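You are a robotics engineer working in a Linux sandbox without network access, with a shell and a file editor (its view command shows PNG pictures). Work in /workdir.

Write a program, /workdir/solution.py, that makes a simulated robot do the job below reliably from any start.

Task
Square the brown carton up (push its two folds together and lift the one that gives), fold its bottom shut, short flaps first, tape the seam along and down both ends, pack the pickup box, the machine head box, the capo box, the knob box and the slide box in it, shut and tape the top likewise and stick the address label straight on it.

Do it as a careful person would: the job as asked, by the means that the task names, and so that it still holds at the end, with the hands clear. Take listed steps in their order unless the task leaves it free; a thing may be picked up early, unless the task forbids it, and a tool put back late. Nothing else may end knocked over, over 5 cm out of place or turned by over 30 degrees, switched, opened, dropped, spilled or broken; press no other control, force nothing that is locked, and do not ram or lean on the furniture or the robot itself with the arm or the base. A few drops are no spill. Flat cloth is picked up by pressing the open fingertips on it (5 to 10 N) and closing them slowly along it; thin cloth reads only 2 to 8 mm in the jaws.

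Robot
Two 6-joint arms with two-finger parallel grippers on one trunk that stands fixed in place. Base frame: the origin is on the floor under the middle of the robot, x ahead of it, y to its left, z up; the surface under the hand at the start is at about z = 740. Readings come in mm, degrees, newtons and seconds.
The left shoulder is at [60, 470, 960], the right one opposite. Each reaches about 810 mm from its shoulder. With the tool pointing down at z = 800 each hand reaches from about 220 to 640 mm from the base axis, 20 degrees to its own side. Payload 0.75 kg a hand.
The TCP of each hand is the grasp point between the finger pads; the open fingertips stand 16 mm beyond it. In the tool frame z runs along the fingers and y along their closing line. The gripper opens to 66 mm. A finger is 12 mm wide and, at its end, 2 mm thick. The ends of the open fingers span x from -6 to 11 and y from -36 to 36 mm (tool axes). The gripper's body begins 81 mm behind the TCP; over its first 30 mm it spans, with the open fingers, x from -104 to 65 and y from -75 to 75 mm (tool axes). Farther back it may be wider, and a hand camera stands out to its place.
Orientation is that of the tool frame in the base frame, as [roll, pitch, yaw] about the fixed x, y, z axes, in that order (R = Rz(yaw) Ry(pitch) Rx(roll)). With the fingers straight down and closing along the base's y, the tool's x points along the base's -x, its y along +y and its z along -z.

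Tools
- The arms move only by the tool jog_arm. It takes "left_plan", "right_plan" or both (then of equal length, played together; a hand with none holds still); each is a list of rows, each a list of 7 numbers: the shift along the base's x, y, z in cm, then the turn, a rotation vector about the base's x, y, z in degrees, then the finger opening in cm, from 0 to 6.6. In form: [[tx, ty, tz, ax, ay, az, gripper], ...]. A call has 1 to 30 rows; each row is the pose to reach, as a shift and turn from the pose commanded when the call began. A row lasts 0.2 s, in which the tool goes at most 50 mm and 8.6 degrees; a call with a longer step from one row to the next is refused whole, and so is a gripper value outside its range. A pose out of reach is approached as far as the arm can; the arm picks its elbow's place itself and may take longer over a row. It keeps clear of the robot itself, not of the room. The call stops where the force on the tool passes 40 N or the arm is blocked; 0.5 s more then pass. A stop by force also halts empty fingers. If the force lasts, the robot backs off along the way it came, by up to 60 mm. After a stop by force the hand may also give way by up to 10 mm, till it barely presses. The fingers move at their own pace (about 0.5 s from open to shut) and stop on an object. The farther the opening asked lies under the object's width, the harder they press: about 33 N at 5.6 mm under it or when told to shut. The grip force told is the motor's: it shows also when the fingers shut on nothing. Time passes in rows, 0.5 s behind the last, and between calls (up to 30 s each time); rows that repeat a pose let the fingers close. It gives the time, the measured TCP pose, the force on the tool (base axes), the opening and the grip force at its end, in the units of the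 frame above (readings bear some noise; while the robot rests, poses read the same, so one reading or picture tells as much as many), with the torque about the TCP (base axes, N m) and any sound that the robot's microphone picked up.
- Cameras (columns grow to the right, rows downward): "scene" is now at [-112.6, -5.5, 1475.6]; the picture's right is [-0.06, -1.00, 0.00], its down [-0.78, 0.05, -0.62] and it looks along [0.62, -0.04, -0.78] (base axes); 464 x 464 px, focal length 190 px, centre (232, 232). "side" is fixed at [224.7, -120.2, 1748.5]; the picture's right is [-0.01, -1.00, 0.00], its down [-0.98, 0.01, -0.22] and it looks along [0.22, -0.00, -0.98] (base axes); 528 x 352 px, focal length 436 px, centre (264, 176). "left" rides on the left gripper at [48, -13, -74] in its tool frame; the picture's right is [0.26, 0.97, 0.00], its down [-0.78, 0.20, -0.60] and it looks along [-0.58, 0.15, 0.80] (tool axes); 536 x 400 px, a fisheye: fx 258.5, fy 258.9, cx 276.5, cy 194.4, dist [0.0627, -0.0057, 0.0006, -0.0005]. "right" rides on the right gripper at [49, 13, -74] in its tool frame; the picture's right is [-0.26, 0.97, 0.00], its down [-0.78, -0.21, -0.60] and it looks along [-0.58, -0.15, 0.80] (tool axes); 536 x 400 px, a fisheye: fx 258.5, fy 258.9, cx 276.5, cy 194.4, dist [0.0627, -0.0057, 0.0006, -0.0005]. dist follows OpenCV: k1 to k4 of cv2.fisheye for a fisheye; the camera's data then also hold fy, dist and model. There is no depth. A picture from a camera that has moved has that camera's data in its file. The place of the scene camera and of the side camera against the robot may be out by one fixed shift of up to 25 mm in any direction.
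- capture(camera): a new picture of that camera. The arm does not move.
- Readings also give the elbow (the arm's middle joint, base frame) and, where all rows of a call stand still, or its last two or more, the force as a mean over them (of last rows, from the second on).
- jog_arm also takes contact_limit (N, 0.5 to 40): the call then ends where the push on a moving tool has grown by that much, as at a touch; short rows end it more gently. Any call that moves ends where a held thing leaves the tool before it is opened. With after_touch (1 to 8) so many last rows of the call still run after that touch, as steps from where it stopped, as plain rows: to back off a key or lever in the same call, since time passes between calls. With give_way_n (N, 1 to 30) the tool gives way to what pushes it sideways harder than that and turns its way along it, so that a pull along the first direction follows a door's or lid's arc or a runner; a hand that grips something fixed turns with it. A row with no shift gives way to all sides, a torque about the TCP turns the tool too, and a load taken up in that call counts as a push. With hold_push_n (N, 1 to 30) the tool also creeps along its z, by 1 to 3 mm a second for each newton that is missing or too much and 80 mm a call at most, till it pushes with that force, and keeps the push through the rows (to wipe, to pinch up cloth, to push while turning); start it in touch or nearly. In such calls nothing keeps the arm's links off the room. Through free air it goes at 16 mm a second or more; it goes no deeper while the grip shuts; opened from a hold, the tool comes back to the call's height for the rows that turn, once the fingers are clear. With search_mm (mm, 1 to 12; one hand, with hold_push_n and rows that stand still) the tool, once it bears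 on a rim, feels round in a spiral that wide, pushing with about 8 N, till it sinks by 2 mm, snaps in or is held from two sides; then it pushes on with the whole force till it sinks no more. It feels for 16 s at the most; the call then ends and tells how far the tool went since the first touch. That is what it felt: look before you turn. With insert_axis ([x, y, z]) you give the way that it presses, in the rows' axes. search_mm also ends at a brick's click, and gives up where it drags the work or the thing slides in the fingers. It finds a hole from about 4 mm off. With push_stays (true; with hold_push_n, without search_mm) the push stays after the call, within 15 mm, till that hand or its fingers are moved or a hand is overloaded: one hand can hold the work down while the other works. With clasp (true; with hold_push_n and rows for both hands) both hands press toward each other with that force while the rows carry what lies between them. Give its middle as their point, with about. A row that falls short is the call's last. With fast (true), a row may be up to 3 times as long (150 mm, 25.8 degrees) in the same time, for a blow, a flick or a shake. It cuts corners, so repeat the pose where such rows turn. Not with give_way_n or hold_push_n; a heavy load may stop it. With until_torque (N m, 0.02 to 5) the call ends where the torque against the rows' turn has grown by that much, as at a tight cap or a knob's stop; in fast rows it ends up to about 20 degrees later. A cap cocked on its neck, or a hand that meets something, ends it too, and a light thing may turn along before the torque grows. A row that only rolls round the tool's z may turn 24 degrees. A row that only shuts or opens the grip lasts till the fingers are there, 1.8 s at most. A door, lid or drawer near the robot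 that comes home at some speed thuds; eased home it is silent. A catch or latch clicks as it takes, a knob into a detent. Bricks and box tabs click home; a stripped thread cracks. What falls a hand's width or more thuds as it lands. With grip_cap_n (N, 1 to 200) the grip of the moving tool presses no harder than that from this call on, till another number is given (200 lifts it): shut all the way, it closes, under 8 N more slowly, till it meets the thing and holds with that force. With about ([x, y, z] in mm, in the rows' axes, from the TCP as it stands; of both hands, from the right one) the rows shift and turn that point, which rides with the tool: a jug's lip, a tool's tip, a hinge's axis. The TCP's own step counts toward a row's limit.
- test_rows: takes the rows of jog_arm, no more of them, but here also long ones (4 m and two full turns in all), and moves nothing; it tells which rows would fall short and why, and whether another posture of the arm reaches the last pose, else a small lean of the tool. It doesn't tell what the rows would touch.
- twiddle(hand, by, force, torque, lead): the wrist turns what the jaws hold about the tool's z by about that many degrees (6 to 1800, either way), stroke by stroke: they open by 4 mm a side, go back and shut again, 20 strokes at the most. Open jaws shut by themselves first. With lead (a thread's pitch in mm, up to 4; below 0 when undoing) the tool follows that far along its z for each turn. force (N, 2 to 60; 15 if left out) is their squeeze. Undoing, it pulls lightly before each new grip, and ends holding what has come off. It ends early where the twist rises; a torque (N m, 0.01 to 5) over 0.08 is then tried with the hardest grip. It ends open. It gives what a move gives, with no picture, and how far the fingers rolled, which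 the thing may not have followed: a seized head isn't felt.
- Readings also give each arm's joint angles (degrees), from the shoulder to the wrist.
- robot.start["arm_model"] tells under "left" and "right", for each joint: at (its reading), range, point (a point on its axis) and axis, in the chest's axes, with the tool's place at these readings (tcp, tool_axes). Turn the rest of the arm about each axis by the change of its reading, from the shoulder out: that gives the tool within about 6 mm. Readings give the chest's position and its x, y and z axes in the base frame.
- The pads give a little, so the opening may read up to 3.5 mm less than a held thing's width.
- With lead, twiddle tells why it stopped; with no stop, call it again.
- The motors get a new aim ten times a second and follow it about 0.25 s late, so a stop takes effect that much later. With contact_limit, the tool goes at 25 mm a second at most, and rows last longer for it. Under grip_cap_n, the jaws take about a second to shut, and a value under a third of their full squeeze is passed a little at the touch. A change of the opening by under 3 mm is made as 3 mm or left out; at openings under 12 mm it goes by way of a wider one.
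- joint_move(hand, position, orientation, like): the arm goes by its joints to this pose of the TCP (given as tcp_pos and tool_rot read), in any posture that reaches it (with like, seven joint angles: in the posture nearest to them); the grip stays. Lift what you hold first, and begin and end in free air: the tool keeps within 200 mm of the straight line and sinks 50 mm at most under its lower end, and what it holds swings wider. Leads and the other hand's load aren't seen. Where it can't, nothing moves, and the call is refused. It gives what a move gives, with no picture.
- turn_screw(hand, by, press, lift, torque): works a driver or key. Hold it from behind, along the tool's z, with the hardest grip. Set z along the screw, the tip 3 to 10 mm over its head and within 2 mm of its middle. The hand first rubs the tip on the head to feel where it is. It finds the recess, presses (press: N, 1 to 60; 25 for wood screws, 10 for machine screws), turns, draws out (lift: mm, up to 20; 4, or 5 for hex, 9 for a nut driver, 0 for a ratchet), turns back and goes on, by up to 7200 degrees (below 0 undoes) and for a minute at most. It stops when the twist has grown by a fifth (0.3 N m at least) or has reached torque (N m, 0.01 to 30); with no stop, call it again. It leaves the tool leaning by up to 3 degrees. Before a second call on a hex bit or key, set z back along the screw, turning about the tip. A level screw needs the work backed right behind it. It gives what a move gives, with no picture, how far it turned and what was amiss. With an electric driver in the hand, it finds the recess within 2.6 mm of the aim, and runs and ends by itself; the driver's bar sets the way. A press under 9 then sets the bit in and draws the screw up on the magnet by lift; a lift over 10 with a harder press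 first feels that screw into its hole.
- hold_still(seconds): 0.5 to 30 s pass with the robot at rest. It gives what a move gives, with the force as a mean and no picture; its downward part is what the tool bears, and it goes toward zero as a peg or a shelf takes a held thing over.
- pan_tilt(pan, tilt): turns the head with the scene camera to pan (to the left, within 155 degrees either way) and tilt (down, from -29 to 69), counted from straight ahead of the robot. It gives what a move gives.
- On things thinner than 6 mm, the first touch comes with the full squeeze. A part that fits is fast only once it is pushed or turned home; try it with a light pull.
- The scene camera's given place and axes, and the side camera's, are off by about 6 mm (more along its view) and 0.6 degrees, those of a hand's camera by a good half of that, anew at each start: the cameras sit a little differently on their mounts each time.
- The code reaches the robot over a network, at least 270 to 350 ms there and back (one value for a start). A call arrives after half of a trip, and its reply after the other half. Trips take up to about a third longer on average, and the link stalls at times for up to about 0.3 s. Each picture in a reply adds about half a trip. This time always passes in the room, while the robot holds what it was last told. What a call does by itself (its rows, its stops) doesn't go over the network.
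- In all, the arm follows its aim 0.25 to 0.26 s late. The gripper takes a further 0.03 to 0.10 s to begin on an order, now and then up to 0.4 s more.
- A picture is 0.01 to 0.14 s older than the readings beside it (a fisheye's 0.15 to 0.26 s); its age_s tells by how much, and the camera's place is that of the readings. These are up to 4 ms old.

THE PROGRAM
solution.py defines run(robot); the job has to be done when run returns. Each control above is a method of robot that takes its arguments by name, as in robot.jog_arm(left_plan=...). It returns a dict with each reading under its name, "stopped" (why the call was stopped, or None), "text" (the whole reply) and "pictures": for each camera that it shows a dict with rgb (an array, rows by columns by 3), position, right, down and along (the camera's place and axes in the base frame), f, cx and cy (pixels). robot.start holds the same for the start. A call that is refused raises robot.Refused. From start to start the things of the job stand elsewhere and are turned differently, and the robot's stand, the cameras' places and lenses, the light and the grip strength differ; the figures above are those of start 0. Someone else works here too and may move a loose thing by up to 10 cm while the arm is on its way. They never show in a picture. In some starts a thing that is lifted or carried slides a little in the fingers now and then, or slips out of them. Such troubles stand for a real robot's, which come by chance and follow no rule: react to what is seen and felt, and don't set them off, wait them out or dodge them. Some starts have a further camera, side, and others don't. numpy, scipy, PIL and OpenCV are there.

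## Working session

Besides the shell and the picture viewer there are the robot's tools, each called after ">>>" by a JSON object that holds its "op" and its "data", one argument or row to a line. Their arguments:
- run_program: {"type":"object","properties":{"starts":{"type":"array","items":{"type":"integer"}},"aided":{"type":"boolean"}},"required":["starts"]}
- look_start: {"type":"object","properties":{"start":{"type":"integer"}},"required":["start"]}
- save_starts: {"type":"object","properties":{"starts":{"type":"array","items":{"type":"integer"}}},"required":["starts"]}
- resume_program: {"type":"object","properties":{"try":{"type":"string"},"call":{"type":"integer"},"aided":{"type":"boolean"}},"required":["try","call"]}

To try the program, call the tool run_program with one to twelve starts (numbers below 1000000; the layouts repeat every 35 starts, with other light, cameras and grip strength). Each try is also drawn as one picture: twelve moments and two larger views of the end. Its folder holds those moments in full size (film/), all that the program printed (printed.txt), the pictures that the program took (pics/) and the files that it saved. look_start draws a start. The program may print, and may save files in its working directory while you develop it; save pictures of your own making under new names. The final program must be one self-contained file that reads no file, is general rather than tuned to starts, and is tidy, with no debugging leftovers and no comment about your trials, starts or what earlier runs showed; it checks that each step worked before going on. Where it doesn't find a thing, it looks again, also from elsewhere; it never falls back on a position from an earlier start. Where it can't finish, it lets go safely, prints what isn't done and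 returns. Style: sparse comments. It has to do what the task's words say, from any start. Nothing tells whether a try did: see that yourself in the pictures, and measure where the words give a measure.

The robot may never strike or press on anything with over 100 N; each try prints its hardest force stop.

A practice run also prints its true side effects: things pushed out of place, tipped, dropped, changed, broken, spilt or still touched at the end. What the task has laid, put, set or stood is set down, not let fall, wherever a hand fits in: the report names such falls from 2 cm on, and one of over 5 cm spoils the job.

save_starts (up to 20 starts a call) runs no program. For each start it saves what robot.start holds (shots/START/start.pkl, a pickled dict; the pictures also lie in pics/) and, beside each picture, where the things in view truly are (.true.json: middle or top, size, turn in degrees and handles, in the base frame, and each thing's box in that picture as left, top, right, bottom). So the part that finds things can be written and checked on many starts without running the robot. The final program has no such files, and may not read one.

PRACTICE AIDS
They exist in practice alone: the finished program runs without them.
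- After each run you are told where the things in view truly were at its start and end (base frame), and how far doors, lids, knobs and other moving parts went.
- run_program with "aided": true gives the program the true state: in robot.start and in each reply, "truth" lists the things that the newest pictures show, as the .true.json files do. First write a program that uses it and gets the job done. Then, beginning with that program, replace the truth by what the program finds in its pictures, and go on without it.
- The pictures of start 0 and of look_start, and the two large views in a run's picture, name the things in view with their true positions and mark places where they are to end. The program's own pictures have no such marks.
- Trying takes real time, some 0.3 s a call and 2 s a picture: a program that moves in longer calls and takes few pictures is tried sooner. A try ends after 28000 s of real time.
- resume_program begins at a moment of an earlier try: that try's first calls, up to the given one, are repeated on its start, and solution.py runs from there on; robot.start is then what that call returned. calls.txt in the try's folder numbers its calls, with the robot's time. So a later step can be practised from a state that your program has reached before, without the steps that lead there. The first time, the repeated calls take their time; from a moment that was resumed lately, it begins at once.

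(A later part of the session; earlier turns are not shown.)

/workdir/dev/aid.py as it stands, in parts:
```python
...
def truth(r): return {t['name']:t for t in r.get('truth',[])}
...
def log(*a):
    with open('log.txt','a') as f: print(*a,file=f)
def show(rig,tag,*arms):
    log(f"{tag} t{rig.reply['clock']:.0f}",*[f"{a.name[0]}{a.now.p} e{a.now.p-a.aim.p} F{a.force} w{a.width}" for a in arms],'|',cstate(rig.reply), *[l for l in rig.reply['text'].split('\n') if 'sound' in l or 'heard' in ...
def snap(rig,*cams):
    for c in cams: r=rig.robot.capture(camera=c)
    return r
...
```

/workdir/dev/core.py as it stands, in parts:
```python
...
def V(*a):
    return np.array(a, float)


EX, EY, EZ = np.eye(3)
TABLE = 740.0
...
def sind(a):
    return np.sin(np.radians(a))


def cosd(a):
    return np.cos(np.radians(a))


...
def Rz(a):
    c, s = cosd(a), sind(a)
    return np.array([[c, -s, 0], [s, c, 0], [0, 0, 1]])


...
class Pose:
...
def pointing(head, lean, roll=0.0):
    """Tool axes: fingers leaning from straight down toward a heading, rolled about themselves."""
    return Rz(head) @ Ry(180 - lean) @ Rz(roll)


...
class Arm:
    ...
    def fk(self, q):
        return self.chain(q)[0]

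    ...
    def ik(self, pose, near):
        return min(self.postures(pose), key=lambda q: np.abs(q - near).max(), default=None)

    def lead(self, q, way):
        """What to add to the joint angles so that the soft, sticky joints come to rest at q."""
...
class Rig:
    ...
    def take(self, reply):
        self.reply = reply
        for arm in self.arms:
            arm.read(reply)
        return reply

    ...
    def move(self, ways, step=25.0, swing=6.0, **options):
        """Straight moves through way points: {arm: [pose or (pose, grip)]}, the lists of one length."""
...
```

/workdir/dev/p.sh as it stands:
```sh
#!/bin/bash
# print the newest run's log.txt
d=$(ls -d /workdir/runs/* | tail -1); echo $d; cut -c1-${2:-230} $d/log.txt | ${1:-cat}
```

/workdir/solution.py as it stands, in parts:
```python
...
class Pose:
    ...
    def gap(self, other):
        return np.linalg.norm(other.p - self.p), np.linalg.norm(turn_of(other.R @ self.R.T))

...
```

```bash
cd /workdir; tail -3 runs/011_start20/calls.txt; cat >> dev/aid.py <<'E'
import io, base64
class Counted:
    def __init__(s,robot,n=0): s._r=robot; s.n=n; s.start=robot.start; s.Refused=robot.Refused
    def __getattr__(s,k):
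        f=getattr(s._r,k)
        def g(**kw):
            s.n+=1
            return f(**kw)
        return g
def checkpoint(name,obj,robot):
    class P(pickle.Pickler):
        def persistent_id(s,o):
            if o is robot: return 'robot'
            if isinstance(o,type) and globals().get(o.__name__) is o and o.__module__==Pose.__module__: return o.__name__
            if isinstance(o,np.ndarray) and o.dtype==np.uint8 and o.size>50000: return 'none'
    with open(f'ck_{name}.pkl','wb') as f:
        pickle.dump(robot.n,f); P(f).dump(obj)
    log('CHECKPOINT',name,robot.n)
def restore(robot):
    class U(pickle.Unpickler):
        def persistent_load(s,k): return robot if k=='robot' else None if k=='none' else globals()[k]
    f=io.BytesIO(base64.b64decode(CKPT)); robot.n=pickle.load(f)
    return U(f).load()
def sync(rig,*arms):
    for a in arms:
        a.way[:]=0; a.trim[:]=0; p=a.raw+EZ*25; q=a.ik(p@a.mount,a.q); s=a.fk(q+a.lead(q,a.way))
        rig.take(rig.robot.joint_move(hand=a.name,position=s.p.tolist(),orientation=Rotation.from_matrix(s.R).as_euler('xyz',degrees=True).tolist(),like=np.insert(q,2,0).tolist())); a.q=q; a.sent=s
def tip(p,Rm): return Pose(p-Rm[:,2]*16,Rm)
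E
cat > dev/mk.sh <<'E'
#!/bin/bash
# mk.sh [-c ckpt.pkl] files...
cd /workdir/dev; CK=None
if [ "$1" = "-c" ]; then CK="'$(base64 -w0 /workdir/$2)'"; python3 -c "import pickle;print('resume at call',pickle.load(open('/workdir/$2','rb')))"; shift; shift; fi
(cat core.py aid.py; echo "CKPT=$CK"; cat "$@") > ../solution.py; python3 -m py_compile ../solution.py; cat core.py aid.py > base.py
E
cat > dev/e8.py <<'E'
def run(robot):
    robot=Counted(robot,42)
    rig=Rig(robot); L,R=rig.arms
    sync(rig,L,R); show(rig,'start',L,R)
    def geo():
        c=truth(rig.reply)['brown carton']; yaw=c['yaw']; u=Rz(yaw)@EX; c0=V(*c['centre']); c0[2]=TABLE
        return yaw,u,c0-120*u,c0+120*u
    yaw,u,A,B=geo()
    RL=pointing(yaw,50,0); RR=pointing(yaw+180,50)
    rig.move({L:[(L.aim+EZ*40,0),tip(A-12*u+EZ*60,RL),tip(A-12*u+EZ*20,RL),tip(A-1*u+EZ*16,RL)]}); show(rig,'stop',L)
    def wall(th,out=0): return B+145*(cosd(th)*u+sind(th)*EZ)+out*u
    rig.move({R:[(tip(wall(33,70),RR),0),tip(wall(33,20),RR)]})
    now=33
    for top in (50,70,90,100):
        rig.move({R:[tip(wall(th,8),RR) for th in np.linspace(now,top,5)]},step=8); show(rig,f'top{top}',L,R)
        for th in (top-10,top-20,top-30,top-45):
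            if th>20: rig.move({R:tip(wall(th,15),RR)},step=5); show(rig,f'  back{th}')
        now=truth(rig.reply)['brown carton left wall']['now']-5
        rig.move({R:R.aim+u*20}); show(rig,'  off')
    snap(rig,'side')
    checkpoint('a',rig,robot)
E
dev/mk.sh e8.py
```

```text
40 59.0 s hold_still
41 79.8 s hold_still
42 80.1 s capture
```

>>> {"op": "resume_program", "data": {
  "try": "runs/011_start20",
  "call": 42,
  "aided": true
}}

```text
start 20: the program ran to its end; ended at 140 s after 27 calls; force stops 0; side effects: pc carton right is still touched; picture: runs/012_start20/film.png
truly, at the start (base frame, mm): brown carton middle [449.0, -114.0, 742.0], turned -72.0 degrees; pickup box middle [465.0, 287.0, 759.0], turned 102.0 degrees; brown carton inside top [407.0, -128.0, 823.0], turned -72.0 degrees; machine head box middle [428.0, 164.0, 756.0], turned 68.0 degrees; capo box middle [327.0, 122.0, 753.0], turned 124.0 degrees; knob box middle [588.0, 58.0, 754.0], turned -26.0 degrees; slide box middle [621.0, -58.0, 756.0], turned -55.0 degrees; address label middle [580.0, 274.0, 815.0], turned -99.0 degrees; brown carton left bottom flap middle [353.0, -104.0, 748.0], turned to 0.0 degrees (shut 90.0, open 0.0); brown carton front bottom flap middle [362.0, -143.0, 742.0], turned to 0.0 degrees (shut 90.0, open 0.0); brown carton left wall middle [436.0, -76.0, 748.0], turned to 2.0 degrees (shut 90.0, open 0.0); brown carton back bottom flap middle [413.0, -295.0, 751.0], turned to 0.0 degrees (shut 90.0, open 0.0); brown carton back wall middle [499.0, -266.0, 751.0], turned to 178.0 degrees (shut 90.0, open 0.0); brown carton left top flap middle [519.0, -49.0, 748.0], turned to 0.0 degrees (shut 90.0, open 0.0);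 brown carton front top flap middle [536.0, -86.0, 742.0], turned to 0.0 degrees (shut 90.0, open 0.0); brown carton back top flap middle [586.0, -237.0, 751.0], turned to 0.0 degrees (shut 90.0, open 0.0)
truly, at the end (base frame, mm): brown carton middle [449.0, -75.0, 742.0], turned -70.0 degrees; pickup box middle [465.0, 287.0, 759.0], turned 102.0 degrees; brown carton inside top [407.0, -90.0, 823.0], turned -70.0 degrees; machine head box middle [428.0, 164.0, 756.0], turned 68.0 degrees; capo box middle [327.0, 122.0, 753.0], turned 124.0 degrees; knob box middle [588.0, 58.0, 754.0], turned -26.0 degrees; slide box middle [621.0, -58.0, 756.0], turned -55.0 degrees; address label middle [580.0, 274.0, 815.0], turned -99.0 degrees; brown carton left wall middle [426.0, -13.0, 803.0], turned to 46.0 degrees (shut 90.0, open 0.0); brown carton right wall middle [509.0, -242.0, 800.0], turned to 46.0 degrees (shut 90.0, open 0.0); brown carton left bottom flap middle [344.0, -43.0, 803.0], turned to 0.0 degrees (shut 90.0, open 0.0); brown carton right bottom flap middle [426.0, -272.0, 799.0], turned to -0.8 degrees (shut 90.0, open 0.0); brown carton left top flap middle [509.0, 16.0, 803.0], turned to 0.0 degrees (shut 90.0, open 0.0); brown carton right top flap middle [591.0, -212.0, 800.0], turned to -0.0 degrees (shut 90.0, open 0.0); brown carton back wall middle [486.0, -180.0, 861.0], turned to 134.0 degrees (shut 90.0, open 0.0); brown carton back bottom flap middle [400.0, -211.0, 861.0], turned to 0.0 degrees (shut 90.0, open 0.0)
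truly, parts that move: brown carton left bottom flap turns from 90 (shut) to 0 (open) degrees: 0 at the start, 0 to 0 on the way, 0 at the end; brown carton front bottom flap turns from 90 (shut) to 0 (open) degrees: 0 at the start, 0 to 0.4 on the way, 0.3 at the end; brown carton left wall turns from 90 (shut) to 0 (open) degrees: 2 at the start, 2 to 96.6 on the way, 46 at the end; brown carton back bottom flap turns from 90 (shut) to 0 (open) degrees: 0 at the start, 0 to 0 on the way, 0 at the end; brown carton back wall turns from 90 (shut) to 0 (open) degrees: 178 at the start, 83.4 to 178 on the way, 134 at the end; brown carton left top flap turns from 90 (shut) to 0 (open) degrees: 0 at the start, 0 to 0 on the way, 0 at the end; brown carton front top flap turns from 90 (shut) to 0 (open) degrees: 0 at the start, 0 to 0.1 on the way, 0.1 at the end; brown carton back top flap turns from 90 (shut) to 0 (open) degrees: 0 at the start, 0 to 0 on the way, 0 at the end
```

```bash
cd /workdir; dev/p.sh | sed 's/ [lrfb][bt]f=[-0-9.]*//g'; tail -2 $(ls -d runs/* | tail -1)/calls.txt
```

```text
/workdir/runs/012_start20
start t82 l[403.9  30.6 801.5] e[ -0.8   1.3 -10.6] F[ 2.6 -3.6 -4. ] w66.0 r[ 548.6 -385.   781.1] e[-0.8  0.5 -9. ] F[ 6.9 -0.8 -2.5] w66.0 | C[447, -73, 742] yaw-70 tilt0 lw=32.6 rw=32.6 
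stop t85 l[400.6  52.8 764.9] e[-0.8  0.6 -1.4] F[-2.8  2.5  2.9] w0.0 | C[447, -73, 742] yaw-70 tilt0 lw=32.6 rw=32.6 
top50 t90 l[401.3  52.1 764.3] e[-0.1 -0.1 -2. ] F[-2.3  3.4  2.9] w0.0 r[ 527.5 -294.   863.6] e[ 0.7 -1.6  2.2] F[ 7.8  0.  -1.8] w0.0 | C[446, -72, 742] yaw-71 tilt0 bw=130.7 lw=49.3 rw=49.3 
  back40 t92 | C[446, -72, 742] yaw-70 tilt0 bw=141.9 lw=38.1 rw=38.1 
  back30 t94 | C[446, -72, 742] yaw-70 tilt0 bw=147.4 lw=32.6 rw=32.6 
  off t95 | C[446, -72, 742] yaw-70 tilt0 bw=147.4 lw=32.6 rw=32.6 
top70 t100 l[401.8  51.3 763.7] e[ 0.4 -0.9 -2.6] F[-2.1  3.6  5.4] w0.0 r[ 511.6 -252.7  887. ] e[-0.3 -1.3  0.5] F[ 7.4  0.3 -1.8] w0.0 | C[448, -75, 752] yaw-70 tilt5 bw=118.8 lw=61.2 rw=61.2 
  back60 t102 | C[447, -74, 743] yaw-71 tilt0 bw=124.1 lw=55.9 rw=55.9 
  back50 t104 | C[447, -74, 742] yaw-71 tilt0 bw=132.2 lw=47.8 rw=47.8 
  back40 t106 | C[447, -74, 742] yaw-71 tilt0 bw=141.3 lw=38.7 rw=38.7 
  back25 t108 | C[447, -74, 742] yaw-71 tilt0 bw=147.4 lw=32.6 rw=32.6 
  off t109 | C[447, -74, 742] yaw-71 tilt0 bw=147.4 lw=32.6 rw=32.6 
top90 t115 l[401.4  51.3 762.6] e[-0.  -0.9 -3.7] F[-1.3  0.9  1.3] w0.0 r[ 495.2 -204.8  895.8] e[ 0.2 -0.   0.5] F[ 6.8  1.2 -2. ] w0.0 | C[448, -69, 785] yaw-70 tilt21 bw=124.3 lw=55.7 rw=55.7 
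  back80 t117 | C[447, -74, 767] yaw-71 tilt12 bw=124.7 lw=55.3 rw=55.3 
  back70 t119 | C[447, -75, 755] yaw-71 tilt6 bw=124.7 lw=55.3 rw=55.3 
  back60 t121 | C[447, -75, 744] yaw-71 tilt1 bw=124.7 lw=55.3 rw=55.3 
  back45 t123 | C[447, -75, 742] yaw-71 tilt0 bw=136.3 lw=43.7 rw=43.7 
  off t124 | C[448, -75, 742] yaw-71 tilt0 bw=142.6 lw=37.4 rw=37.4 
top100 t130 l[403.1  54.6 760.7] e[ 1.7  2.4 -5.6] F[-4.5  9.3  1.8] w0.0 r[ 495.5 -189.7  919.8] e[ 9.1 -8.6 26.7] F[ 2.4 -9.8 12.4] w0.0 | C[450, -76, 742] yaw-70 tilt0 bw=83.4 lw=96.6 rw=96.6 
  back90 t132 | C[450, -77, 742] yaw-70 tilt0 bw=92 lw=88 rw=88 
  back80 t134 | C[449, -76, 742] yaw-70 tilt0 bw=102.4 lw=77.6 rw=77.6 
  back70 t136 | C[449, -75, 742] yaw-70 tilt0 bw=113 lw=67 rw=67 
  back55 t138 | C[449, -75, 742] yaw-70 tilt0 bw=127.2 lw=52.8 rw=52.8 
  off t139 | C[449, -75, 742] yaw-70 tilt0 bw=133.9 lw=46.1 rw=46.1 
CHECKPOINT a 69
68 139.3 s jog_arm
69 139.6 s capture
```

```bash
cd /workdir; cat > dev/e9.py <<'E'
def run(robot):
    robot=Counted(robot); rig=restore(robot); L,R=rig.arms
    def geo():
        T=truth(rig.reply); c=T['brown carton']; yaw=c['yaw']; u=Rz(yaw)@EX; c0=V(*c['centre']); c0[2]=TABLE+3.3
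        return yaw,u,Rz(yaw)@EY,c0-120*u,c0+120*u,T['brown carton left wall']['now']
    rig.move({R:R.aim+Rz(-70)@EX*50},step=5); show(rig,'rest')
    yaw,u,v,A,B,th0=geo()
    def corner(th,deep,lean=None):
        C=B+163*(cosd(th)*u+sind(th)*EZ); lean=90-th*0.6 if lean is None else lean
        Rm=pointing(yaw+180,lean,-90); return tip(C+Rm[:,2]*deep,Rm)
    rig.move({R:[R.aim+EZ*60,(corner(th0,-30,55),45),corner(th0,15,55)]}); show(rig,'cradle',L,R)
    for th in (50,60,70,80,90): rig.move({R:corner(th,24,min(55,90-th*0.55))},step=6); show(rig,f'th{th}',L,R)
    rig.move({R:corner(90,24,30)+(-EZ*6+u*8)},step=6); show(rig,'press',L,R)
    rig.move({L:L.aim+(-u*30+EZ*60)}); show(rig,'left off',R)
    snap(rig,'scene','side')
    checkpoint('b',rig,robot)
    yaw,u,v,A,B,th0=geo()
    H=A-50*v+EZ*80
    RF=pointing(yaw+35,65,0)
    def fl(a,r=60,off=6): return tip(H+r*(-v*cosd(a)+u*sind(a))+off*(-u*cosd(a)-v*sind(a)),RF)
    rig.move({L:[fl(-25)+(-u*20+EZ*10),fl(-15)]})
    now=-15
    for top in (45,90,120):
        rig.move({L:[fl(a) for a in np.linspace(now,top,6)]},step=8); show(rig,f'flap{top}',L)
        if top==90: snap(rig,'scene')
        now=max(top-75,-10)
        for a in np.linspace(top,now,4)[1:]: rig.move({L:fl(a)},step=8); show(rig,f'  back{a}')
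    snap(rig,'scene','side')
    checkpoint('c',rig,robot)
E
dev/mk.sh -c runs/012_start20/ck_a.pkl e9.py
```

```text
resume at call 69
```

>>> {"op": "resume_program", "data": {
  "try": "runs/012_start20",
  "call": 69,
  "aided": true
}}

```text
start 20: the program crashed; ended at 143 s after 1 calls; force stops 0; side effects: none; picture: runs/013_start20/film.png
truly, at the start (base frame, mm): brown carton middle [449.0, -114.0, 742.0], turned -72.0 degrees; pickup box middle [465.0, 287.0, 759.0], turned 102.0 degrees; brown carton inside top [407.0, -128.0, 823.0], turned -72.0 degrees; machine head box middle [428.0, 164.0, 756.0], turned 68.0 degrees; capo box middle [327.0, 122.0, 753.0], turned 124.0 degrees; knob box middle [588.0, 58.0, 754.0], turned -26.0 degrees; slide box middle [621.0, -58.0, 756.0], turned -55.0 degrees; address label middle [580.0, 274.0, 815.0], turned -99.0 degrees; brown carton left bottom flap middle [353.0, -104.0, 748.0], turned to 0.0 degrees (shut 90.0, open 0.0); brown carton front bottom flap middle [362.0, -143.0, 742.0], turned to 0.0 degrees (shut 90.0, open 0.0); brown carton left wall middle [436.0, -76.0, 748.0], turned to 2.0 degrees (shut 90.0, open 0.0); brown carton back bottom flap middle [413.0, -295.0, 751.0], turned to 0.0 degrees (shut 90.0, open 0.0); brown carton back wall middle [499.0, -266.0, 751.0], turned to 178.0 degrees (shut 90.0, open 0.0); brown carton left top flap middle [519.0, -49.0, 748.0], turned to 0.0 degrees (shut 90.0, open 0.0); brown carton front top flap middle [536.0, -86.0, 742.0], turned to 0.0 degrees (shut 90.0, open 0.0); brown carton back top flap middle [586.0, -237.0, 751.0], turned to 0.0 degrees (shut 90.0, open 0.0)
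truly, at the end (base frame, mm): brown carton middle [449.0, -75.0, 742.0], turned -70.0 degrees; pickup box middle [465.0, 287.0, 759.0], turned 102.0 degrees; brown carton inside top [407.0, -90.0, 823.0], turned -70.0 degrees; machine head box middle [428.0, 164.0, 756.0], turned 68.0 degrees; capo box middle [327.0, 122.0, 753.0], turned 124.0 degrees; knob box middle [588.0, 58.0, 754.0], turned -26.0 degrees; slide box middle [621.0, -58.0, 756.0], turned -55.0 degrees; address label middle [580.0, 274.0, 815.0], turned -99.0 degrees; brown carton left wall middle [429.0, -21.0, 794.0], turned to 37.8 degrees (shut 90.0, open 0.0); brown carton left bottom flap middle [347.0, -50.0, 794.0], turned to 0.0 degrees (shut 90.0, open 0.0); brown carton left top flap middle [511.0, 9.0, 794.0], turned to 0.0 degrees (shut 90.0, open 0.0); brown carton right wall middle [511.0, -249.0, 791.0], turned to 37.8 degrees (shut 90.0, open 0.0); brown carton right bottom flap middle [429.0, -279.0, 791.0], turned to -0.8 degrees (shut 90.0, open 0.0); brown carton right top flap middle [593.0, -219.0, 791.0], turned to -0.0 degrees (shut 90.0, open 0.0); brown carton front bottom flap middle [363.0, -106.0, 742.0], turned to 0.3 degrees (shut 90.0, open 0.0); brown carton front top flap middle [535.0, -44.0, 742.0], turned to 0.1 degrees (shut 90.0, open 0.0)
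truly, parts that move: brown carton left bottom flap turns from 90 (shut) to 0 (open) degrees: 0 at the start, 0 to 0 on the way, 0 at the end; brown carton front bottom flap turns from 90 (shut) to 0 (open) degrees: 0 at the start, 0 to 0.4 on the way, 0.3 at the end; brown carton left wall turns from 90 (shut) to 0 (open) degrees: 2 at the start, 2 to 96.6 on the way, 37.8 at the end; brown carton back bottom flap turns from 90 (shut) to 0 (open) degrees: 0 at the start, 0 to 0 on the way, 0 at the end; brown carton back wall turns from 90 (shut) to 0 (open) degrees: 178 at the start, 83.4 to 178 on the way, 134 at the end; brown carton left top flap turns from 90 (shut) to 0 (open) degrees: 0 at the start, 0 to 0 on the way, 0 at the end; brown carton front top flap turns from 90 (shut) to 0 (open) degrees: 0 at the start, 0 to 0.1 on the way, 0.1 at the end; brown carton back top flap turns from 90 (shut) to 0 (open) degrees: 0 at the start, 0 to 0 on the way, 0 at the end
Traceback (most recent call last):
  File "solution.py", line 400, in run
    rig.move({R:[R.aim+EZ*60,(corner(th0,-30,55),45),corner(th0,15,55)]}); show(rig,'cradle',L,R)
    ~~~~~~~~^^^^^^^^^^^^^^^^^^^^^^^^^^^^^^^^^^^^^^^^^^^^^^^^^^^^^^^^^^^^^
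  File "solution.py", line 264, in move
    raise Trouble(f"the {arm.name} arm can't reach {np.round(poses[arm][-1].p)}")
<run_path>.Trouble: the right arm can't reach [ 534. -310.  844.]
```

```bash
cd /workdir; dev/p.sh | sed 's/ [lrfb][bt]f=-\?0\(\.[0-9]\)\?\b//g; s/ [br]w=[0-9.]*//g'
```

```text
/workdir/runs/013_start20
rest t143 | C[449, -75, 742] yaw-70 tilt0 lw=37.8 
```

```bash
cd /workdir; cat > dev/dry.py <<'E'
# dry run of solution.py against a kinematic mock: dry.py [start] 
import sys,os,pickle,json,runpy,numpy as np
from scipy.spatial.transform import Rotation
n=int(sys.argv[1]) if len(sys.argv)>1 else 20
os.makedirs('/tmp/dry',exist_ok=True); os.chdir('/tmp/dry')
if os.path.exists('log.txt'): os.remove('log.txt')
M=runpy.run_path('/workdir/solution.py'); G=M['run'].__globals__
start=pickle.load(open(f'/workdir/shots/{n}/start.pkl','rb'))
T={}
for c in start['pictures']:
    for t in json.load(open(f'/workdir/shots/{n}/pics/000_{c}.true.json'))['things']: T[t['name']]=t
start['truth']=list(T.values())
class Refused(Exception): pass
class Mock:
    Refused=Refused
    def __init__(s):
        s.start=start; s.last=dict(start); s.arms={h:G['Arm'](h,start) for h in ('left','right')}
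        if G.get('CKPT'):
            o=G['restore'](G['Counted'](s)); rig=getattr(o,'rig',o); s.arms={a.name:a for a in rig.arms}; s.last=dict(rig.reply); s.start=s.last
        for a in s.arms.values(): a.mount=G['Pose']()
    def out(s):
        r=dict(s.last); r['stopped']=None; r['text']=''; r['pictures']={}; return r
    def set(s,a,pose,near):
        q=a.ik(pose,near)
        if q is None: q=near
        a.way=np.clip(a.way+(q-a.__dict__.get('qc',q))/0.15,-1,1); a.qc=q
        a.sent=pose; a.q=q; q=q-a.lead(q,a.way); p=a.fk(q)
        s.last[a.name+'_joint angles']=np.insert(q,2,0).tolist(); s.last[a.name+'_tcp_pos']=p.p.tolist(); s.last[a.name+'_tool_rot']=Rotation.from_matrix(p.R).as_euler('xyz',degrees=True).tolist()
    def jog_arm(s,left_plan=None,right_plan=None,**kw):
        for h,plan in (('left',left_plan),('right',right_plan)):
            if plan is None: continue
            a=s.arms[h]; base=a.sent; prev=base; s.last['clock']+=0.2*len(plan)
            for r in plan:
                pose=G['Pose'](base.p+np.array(r[:3])*10,G['turn'](r[3:6])@base.R); d,an=prev.gap(pose)
                if (d>50 or an>8.6) and not kw.get('fast'): raise Refused(f'{h} step {d:.0f} {an:.1f}')
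                prev=pose; s.set(a,pose,a.q)
            s.last[h+'_gripper_width']=plan[-1][6]*10
        s.last['clock']+=0.9
        return s.out()
    def joint_move(s,hand,position,orientation,like=None):
        a=s.arms[hand]; s.set(a,G['Pose'](position,Rotation.from_euler('xyz',orientation,degrees=True).as_matrix()),np.array(like)[[0,1,3,4,5,6]] if like else a.q); return s.out()
    def hold_still(s,seconds): return s.out()
    def pan_tilt(s,**k): return s.out()
    def capture(s,camera): return {'pictures':{camera:start['pictures'][camera]},'truth':s.last['truth'],'text':'','stopped':None}
m=Mock(); M['run'](m); print('dry ok, clock',round(m.last['clock']))
E
sed -i 's/lean,-90)/lean,90)/' dev/e9.py; dev/mk.sh -c runs/012_start20/ck_a.pkl e9.py; python3 dev/dry.py 2>&1 | tail -4 | cut -c1-200
```

```text
resume at call 69
    ~~~~~~~~^^^^^^^^^^^^^^^^^^^^^^^^^^^^^^^^^^^^^
  File "/workdir/solution.py", line 264, in move
    raise Trouble(f"the {arm.name} arm can't reach {np.round(poses[arm][-1].p)}")
<run_path>.Trouble: the left arm can't reach [289.  30. 830.]
```

```bash
cd /workdir; ls; ls dev; ls runs; cat dev/core.py
```

```text
__pycache__
dev
pics
runs
shots
solution.py
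start0
v
aid.py
an1.py
an2.py
an3.py
an4.py
an5.py
base.py
cam.py
core.py
dry.py
e1.py
e2.py
e3.py
e4.py
e5.py
e6.py
e7.py
e8.py
e9.py
kin.py
lib0.py
mk.sh
mont.py
p.sh
003_start0
004_start0
005_start5
006_start20
007_start20
008_start20
009_start14
010_start20
010_start55
011_start20
012_start20
013_start20
import time

import cv2
import numpy as np
from scipy import ndimage
from scipy.optimize import least_squares, minimize
from scipy.spatial.transform import Rotation


class Trouble(Exception):
    """A step failed in a way that the program can't mend."""


# ---------------------------------------------------------------- geometry

def V(*a):
    return np.array(a, float)


EX, EY, EZ = np.eye(3)
TABLE = 740.0


def unit(v):
    v = np.asarray(v, float)
    return v / np.linalg.norm(v)


def sind(a):
    return np.sin(np.radians(a))


def cosd(a):
    return np.cos(np.radians(a))


def wrap(a, period=360.0):
    return (a + period / 2) % period - period / 2


def heading(v):
    return np.degrees(np.arctan2(v[1], v[0]))


def Rx(a):
    c, s = cosd(a), sind(a)
    return np.array([[1, 0, 0], [0, c, -s], [0, s, c]])


def Ry(a):
    c, s = cosd(a), sind(a)
    return np.array([[c, 0, s], [0, 1, 0], [-s, 0, c]])


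def Rz(a):
    c, s = cosd(a), sind(a)
    return np.array([[c, -s, 0], [s, c, 0], [0, 0, 1]])


def turn(v):
    return cv2.Rodrigues(np.radians(np.asarray(v, float)))[0]


def turn_of(R):
    return Rotation.from_matrix(R).as_rotvec(degrees=True)


def axes(z, x=None, y=None):
    z = unit(z)
    x = unit(np.cross(y, z)) if x is None else unit(x - z * np.dot(x, z))
    return np.stack([x, np.cross(z, x), z], 1)


class Pose:
    def __init__(self, p=(0, 0, 0), R=np.eye(3)):
        self.p, self.R = np.array(p, float), np.array(R, float)

    def __matmul__(self, other):
        if isinstance(other, Pose):
            return Pose(self.p + self.R @ other.p, self.R @ other.R)
        return np.asarray(other, float) @ self.R.T + self.p

    def __add__(self, shift):
        return Pose(self.p + shift, self.R)

    def inv(self):
        return Pose(-self.R.T @ self.p, self.R.T)

    def toward(self, other, t):
        return Pose(self.p + (other.p - self.p) * t, turn(turn_of(other.R @ self.R.T) * t) @ self.R)

    def gap(self, other):
        return np.linalg.norm(other.p - self.p), np.linalg.norm(turn_of(other.R @ self.R.T))

    def turned(self, by, about):
        R = turn(by)
        return Pose(about + R @ (self.p - about), R @ self.R)


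def pointing(head, lean, roll=0.0):
    """Tool axes: fingers leaning from straight down toward a heading, rolled about themselves."""
    return Rz(head) @ Ry(180 - lean) @ Rz(roll)


# ---------------------------------------------------------------- arms

UPPER, FORE, HAND, CRANK = 305.85, 300.0, 199.8, 11.23
Q_LOW, Q_HIGH = V(-173, -102, 26, -172, -102, -171), V(173, 68, 175, 172, 123, 171)
SAG = V(0, 0.567, 0.245, 2.19, 1.02, 3.0)
STICTION = V(0.19, 0.45, 0.32, 0.15, 0.26, 0.3)


class Arm:
    def __init__(self, name, start):
        self.name = name
        self.side = 1.0 if name == "left" else -1.0
        self.shoulder = V(60, 470 * self.side, 960)
        self.mount = Pose()
        self.way, self.trim = np.zeros(6), np.zeros(6)
        self.load = 0.0
        self.read(start)
        self.grip = 0.0 if start[name + '_grip_force'] > 5 else min(self.width, 66.0)
        self.q = self.q_now
        self.sent = self.fk(self.q + self.lead(self.q, self.way))

    def read(self, reply):
        self.q_now = np.array(reply[self.name + "_joint angles"], float)[[0, 1, 3, 4, 5, 6]]
        self.raw = Pose(reply[self.name + "_tcp_pos"],
                        Rotation.from_euler("xyz", reply[self.name + "_tool_rot"], degrees=True).as_matrix())
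        self.force = np.array(reply[self.name + "_contact_force"], float)
        self.moment = np.array(reply[self.name + "_moment"], float)
        self.width = reply[self.name + "_gripper_width"]

    @property
    def now(self):
        return self.raw @ self.mount

    @property
    def aim(self):
        return self.fk(self.q) @ self.mount

    def chain(self, q):
        s = -self.side
        A = Rz(s * q[0])
        elbow = self.shoulder + A @ Ry(q[1] + CRANK) @ EZ * UPPER
        B = A @ Ry(q[1] + q[2] - 90)
        wrist = elbow + B[:, 0] * FORE
        C = B @ Rx(s * q[3])
        D = C @ Ry(q[4]) @ Rx(s * q[5])
        spin = np.array([s * EZ, A[:, 1], A[:, 1], s * B[:, 0], C[:, 1], s * D[:, 0]])
        return Pose(wrist + D[:, 0] * HAND, D @ Ry(90)), elbow, wrist, spin

    def fk(self, q):
        return self.chain(q)[0]

    def postures(self, pose):
        raw = pose @ self.mount.inv()
        s = -self.side
        d = raw.p - raw.R[:, 2] * HAND - self.shoulder
        r, D = np.hypot(d[0], d[1]), np.linalg.norm(d)
        if D > UPPER + FORE - 1 or r < 60:
            return []
        a = np.degrees(np.arctan2(r, d[2]) - np.arccos((UPPER ** 2 + D * D - FORE ** 2) / (2 * UPPER * D)))
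        f = np.degrees(np.arctan2(UPPER * cosd(a) - d[2], r - UPPER * sind(a)))
        M = (Rz(heading(d)) @ Ry(f)).T @ raw.R @ Ry(-90)
        found = []
        for k in (1, -1):
            q = V(s * heading(d), a - CRANK, f + 90 - a + CRANK,
                  s * np.degrees(np.arctan2(k * M[1, 0], -k * M[2, 0])),
                  k * np.degrees(np.arccos(np.clip(M[0, 0], -1, 1))),
                  s * np.degrees(np.arctan2(k * M[0, 1], k * M[0, 2])))
            if np.all(q >= Q_LOW) and np.all(q <= Q_HIGH):
                found.append(q)
        return found

    def ik(self, pose, near):
        return min(self.postures(pose), key=lambda q: np.abs(q - near).max(), default=None)

    def lead(self, q, way):
        """What to add to the joint angles so that the soft, sticky joints come to rest at q."""
        tool, elbow, wrist, spin = self.chain(q)
        pivots = np.array([self.shoulder, self.shoulder, elbow, wrist, wrist, wrist])
        lever = lambda p: np.cross(spin, p - pivots)[:, 2] / 1000
        moment = (1 + self.load) * lever(tool.p) + 3.65 * lever(wrist) - 0.038 * np.cross(spin, tool.R[:, 0])[:, 2]
        moment[1] += 1.56 * lever(elbow)[1]
        sag = -moment * SAG
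        return self.trim - sag + way * (STICTION + 0.56 * np.abs(sag))

    def follow(self, poses, start=None, points=None):
        """Joint angles along poses, or None where the arm can't follow them in one posture."""
        q, path = self.q if start is None else start, []
        for pose in poses:
            nxt = self.ik(pose, q)
            if nxt is None or np.abs(nxt - q).max() > 45:
                return None
            path.append(nxt)
            q = nxt
        return path


class Rig:
    def __init__(self, robot):
        self.robot = robot
        self.left, self.right = Arm("left", robot.start), Arm("right", robot.start)
        self.arms = (self.left, self.right)
        self.reply = robot.start

    def take(self, reply):
        self.reply = reply
        for arm in self.arms:
            arm.read(reply)
        return reply

    def resync(self, arm):
        arm.q = arm.q_now
        arm.sent = arm.fk(arm.q + arm.lead(arm.q, arm.way))

    def play(self, tracks, **options):
        """Run joint tracks {arm: [(q, grip)]} of one length. Tells why they stopped, if they did."""
        count = len(next(iter(tracks.values())))
        for first in range(0, count, 30):
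            plans, ends = {}, {}
            for arm, track in tracks.items():
                rows, q, way = [], arm.q, arm.way
                for nxt, grip in track[first:first + 30]:
                    way = np.clip(way + (nxt - q) / 0.15, -1, 1)
                    q = nxt
                    pose = arm.fk(q + arm.lead(q, way))
                    rows.append([*((pose.p - arm.sent.p) / 10), *turn_of(pose.R @ arm.sent.R.T), grip / 10])
                plans[arm.name + "_plan"] = np.array(rows).tolist()
                ends[arm] = (q, way, pose, grip)
            reply = self.take(self.robot.jog_arm(**plans, **options))
            stop = reply["stopped"]
            for arm, end in ends.items():
                arm.q, arm.way, arm.sent, arm.grip = end
                if arm.name + " hand out of reach" in reply["text"]:
                    stop = stop or "out of reach"
            if stop:
                for arm in tracks:
                    self.resync(arm)
                    if "commanded pose is now the measured" in stop:
                        arm.sent = arm.raw
                log('STOP', stop, [l for l in reply['text'].split('\n') if 'reach' in l])
                return stop
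        return None

    def move(self, ways, step=25.0, swing=6.0, **options):
        """Straight moves through way points: {arm: [pose or (pose, grip)]}, the lists of one length."""
        ways = {arm: way if isinstance(way, list) else [way] for arm, way in ways.items()}
        at = {arm: (arm.aim, arm.grip) for arm in ways}
        poses, grips = {arm: [] for arm in ways}, {arm: [] for arm in ways}
        for k in range(len(next(iter(ways.values())))):
            goal = {arm: way[k] if isinstance(way[k], tuple) else (way[k], at[arm][1]) for arm, way in ways.items()}
            count = max(1, *(int(np.ceil(max(np.divide(at[arm][0].gap(goal[arm][0]), (step, swing))) - 1e-6))
                             for arm in ways))
            for arm in ways:
                poses[arm] += [at[arm][0].toward(goal[arm][0], (i + 1) / count) for i in range(count)]
                grips[arm] += [goal[arm][1]] * count
            at = goal
        tracks = {}
        for arm in ways:
            path = arm.follow(poses[arm])
            if path is None:
                raise Trouble(f"the {arm.name} arm can't reach {np.round(poses[arm][-1].p)}")
            tracks[arm] = list(zip(path, grips[arm]))
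        return self.play(tracks, **options)

    def swing(self, goals, grip=None):
        """Move by the joints to {arm: q}."""
        count = 1
        for arm, q in goals.items():
            probe = [arm.fk(arm.q + (q - arm.q) * t) for t in np.linspace(0, 1, 13)]
            steps = np.array([a.gap(b) for a, b in zip(probe, probe[1:])]).max(0) * 12
            count = max(count, int(np.ceil(max(steps[0] / 30, steps[1] / 6, np.abs(q - arm.q).max() / 9))))
        return self.play({arm: [(arm.q + (q - arm.q) * (i + 1) / count, arm.grip if grip is None else grip)
                                for i in range(count)] for arm, q in goals.items()})

    def settle(self, *arms, within=1.5, tries=3):
        """Take out what is left between the aim and the reading. For free air only."""
        for _ in range(tries):
            off = [arm for arm in arms if arm.now.gap(arm.aim)[0] > within or arm.now.gap(arm.aim)[1] > 1.0]
            if not off:
                return
            for arm in off:
                miss = arm.q - arm.q_now
                miss[np.abs(miss) < 0.07] = 0
                arm.trim = np.clip(arm.trim + 0.8 * miss, -4, 4)
                arm.way = np.where(miss == 0, arm.way, np.sign(miss))
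            self.play({arm: [(arm.q, arm.grip)] for arm in off})

    def fingers(self, arm, grip, **options):
        arm.grip = grip
        self.take(self.robot.jog_arm(**{arm.name + "_plan": [[0, 0, 0, 0, 0, 0, grip / 10]]}, **options))
        return arm.width


# ---------------------------------------------------------------- cameras

class Camera:
    def __init__(self, picture):
        self.rgb = picture.get("rgb")
        u, _, vt = np.linalg.svd(np.stack([picture["right"], picture["down"], picture["along"]], 1))
        self.pose = Pose(picture["position"], u @ vt)
        self.f, self.c = V(picture["f"], picture.get("fy", picture["f"])), V(picture["cx"], picture["cy"]) - 0.5
        self.k = np.array(picture["dist"], float) if picture.get("model") == "fisheye" else None

    def bulge(self, t):
        t2 = t * t
        return 1 + t2 * (self.k[0] + t2 * (self.k[1] + t2 * (self.k[2] + t2 * self.k[3])))

    def project(self, points):
        X = (np.asarray(points, float) - self.pose.p) @ self.pose.R
        if self.k is None:
            return X[..., :2] / np.maximum(X[..., 2:], 1e-3) * self.f + self.c
        r = np.maximum(np.hypot(X[..., 0], X[..., 1]), 1e-9)
        t = np.arctan2(r, X[..., 2])
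        return X[..., :2] * (t * self.bulge(np.minimum(t, 1.6)) / r)[..., None] * self.f + self.c

    def rays(self, pixels):
        m = (np.asarray(pixels, float) - self.c) / self.f
        if self.k is None:
            X = np.concatenate([m, np.ones_like(m[..., :1])], -1)
        else:
            t = d = np.maximum(np.linalg.norm(m, axis=-1), 1e-9)
            for _ in range(8):
                t = d / self.bulge(t)
            X = np.concatenate([m * (np.sin(t) / d)[..., None], np.cos(t)[..., None]], -1)
        X = X @ self.pose.R.T
        return X / np.linalg.norm(X, axis=-1, keepdims=True)

    def on_level(self, pixels, z):
        d = self.rays(pixels)
        return self.pose.p + d * ((z - self.pose.p[2]) / d[..., 2])[..., None]
```

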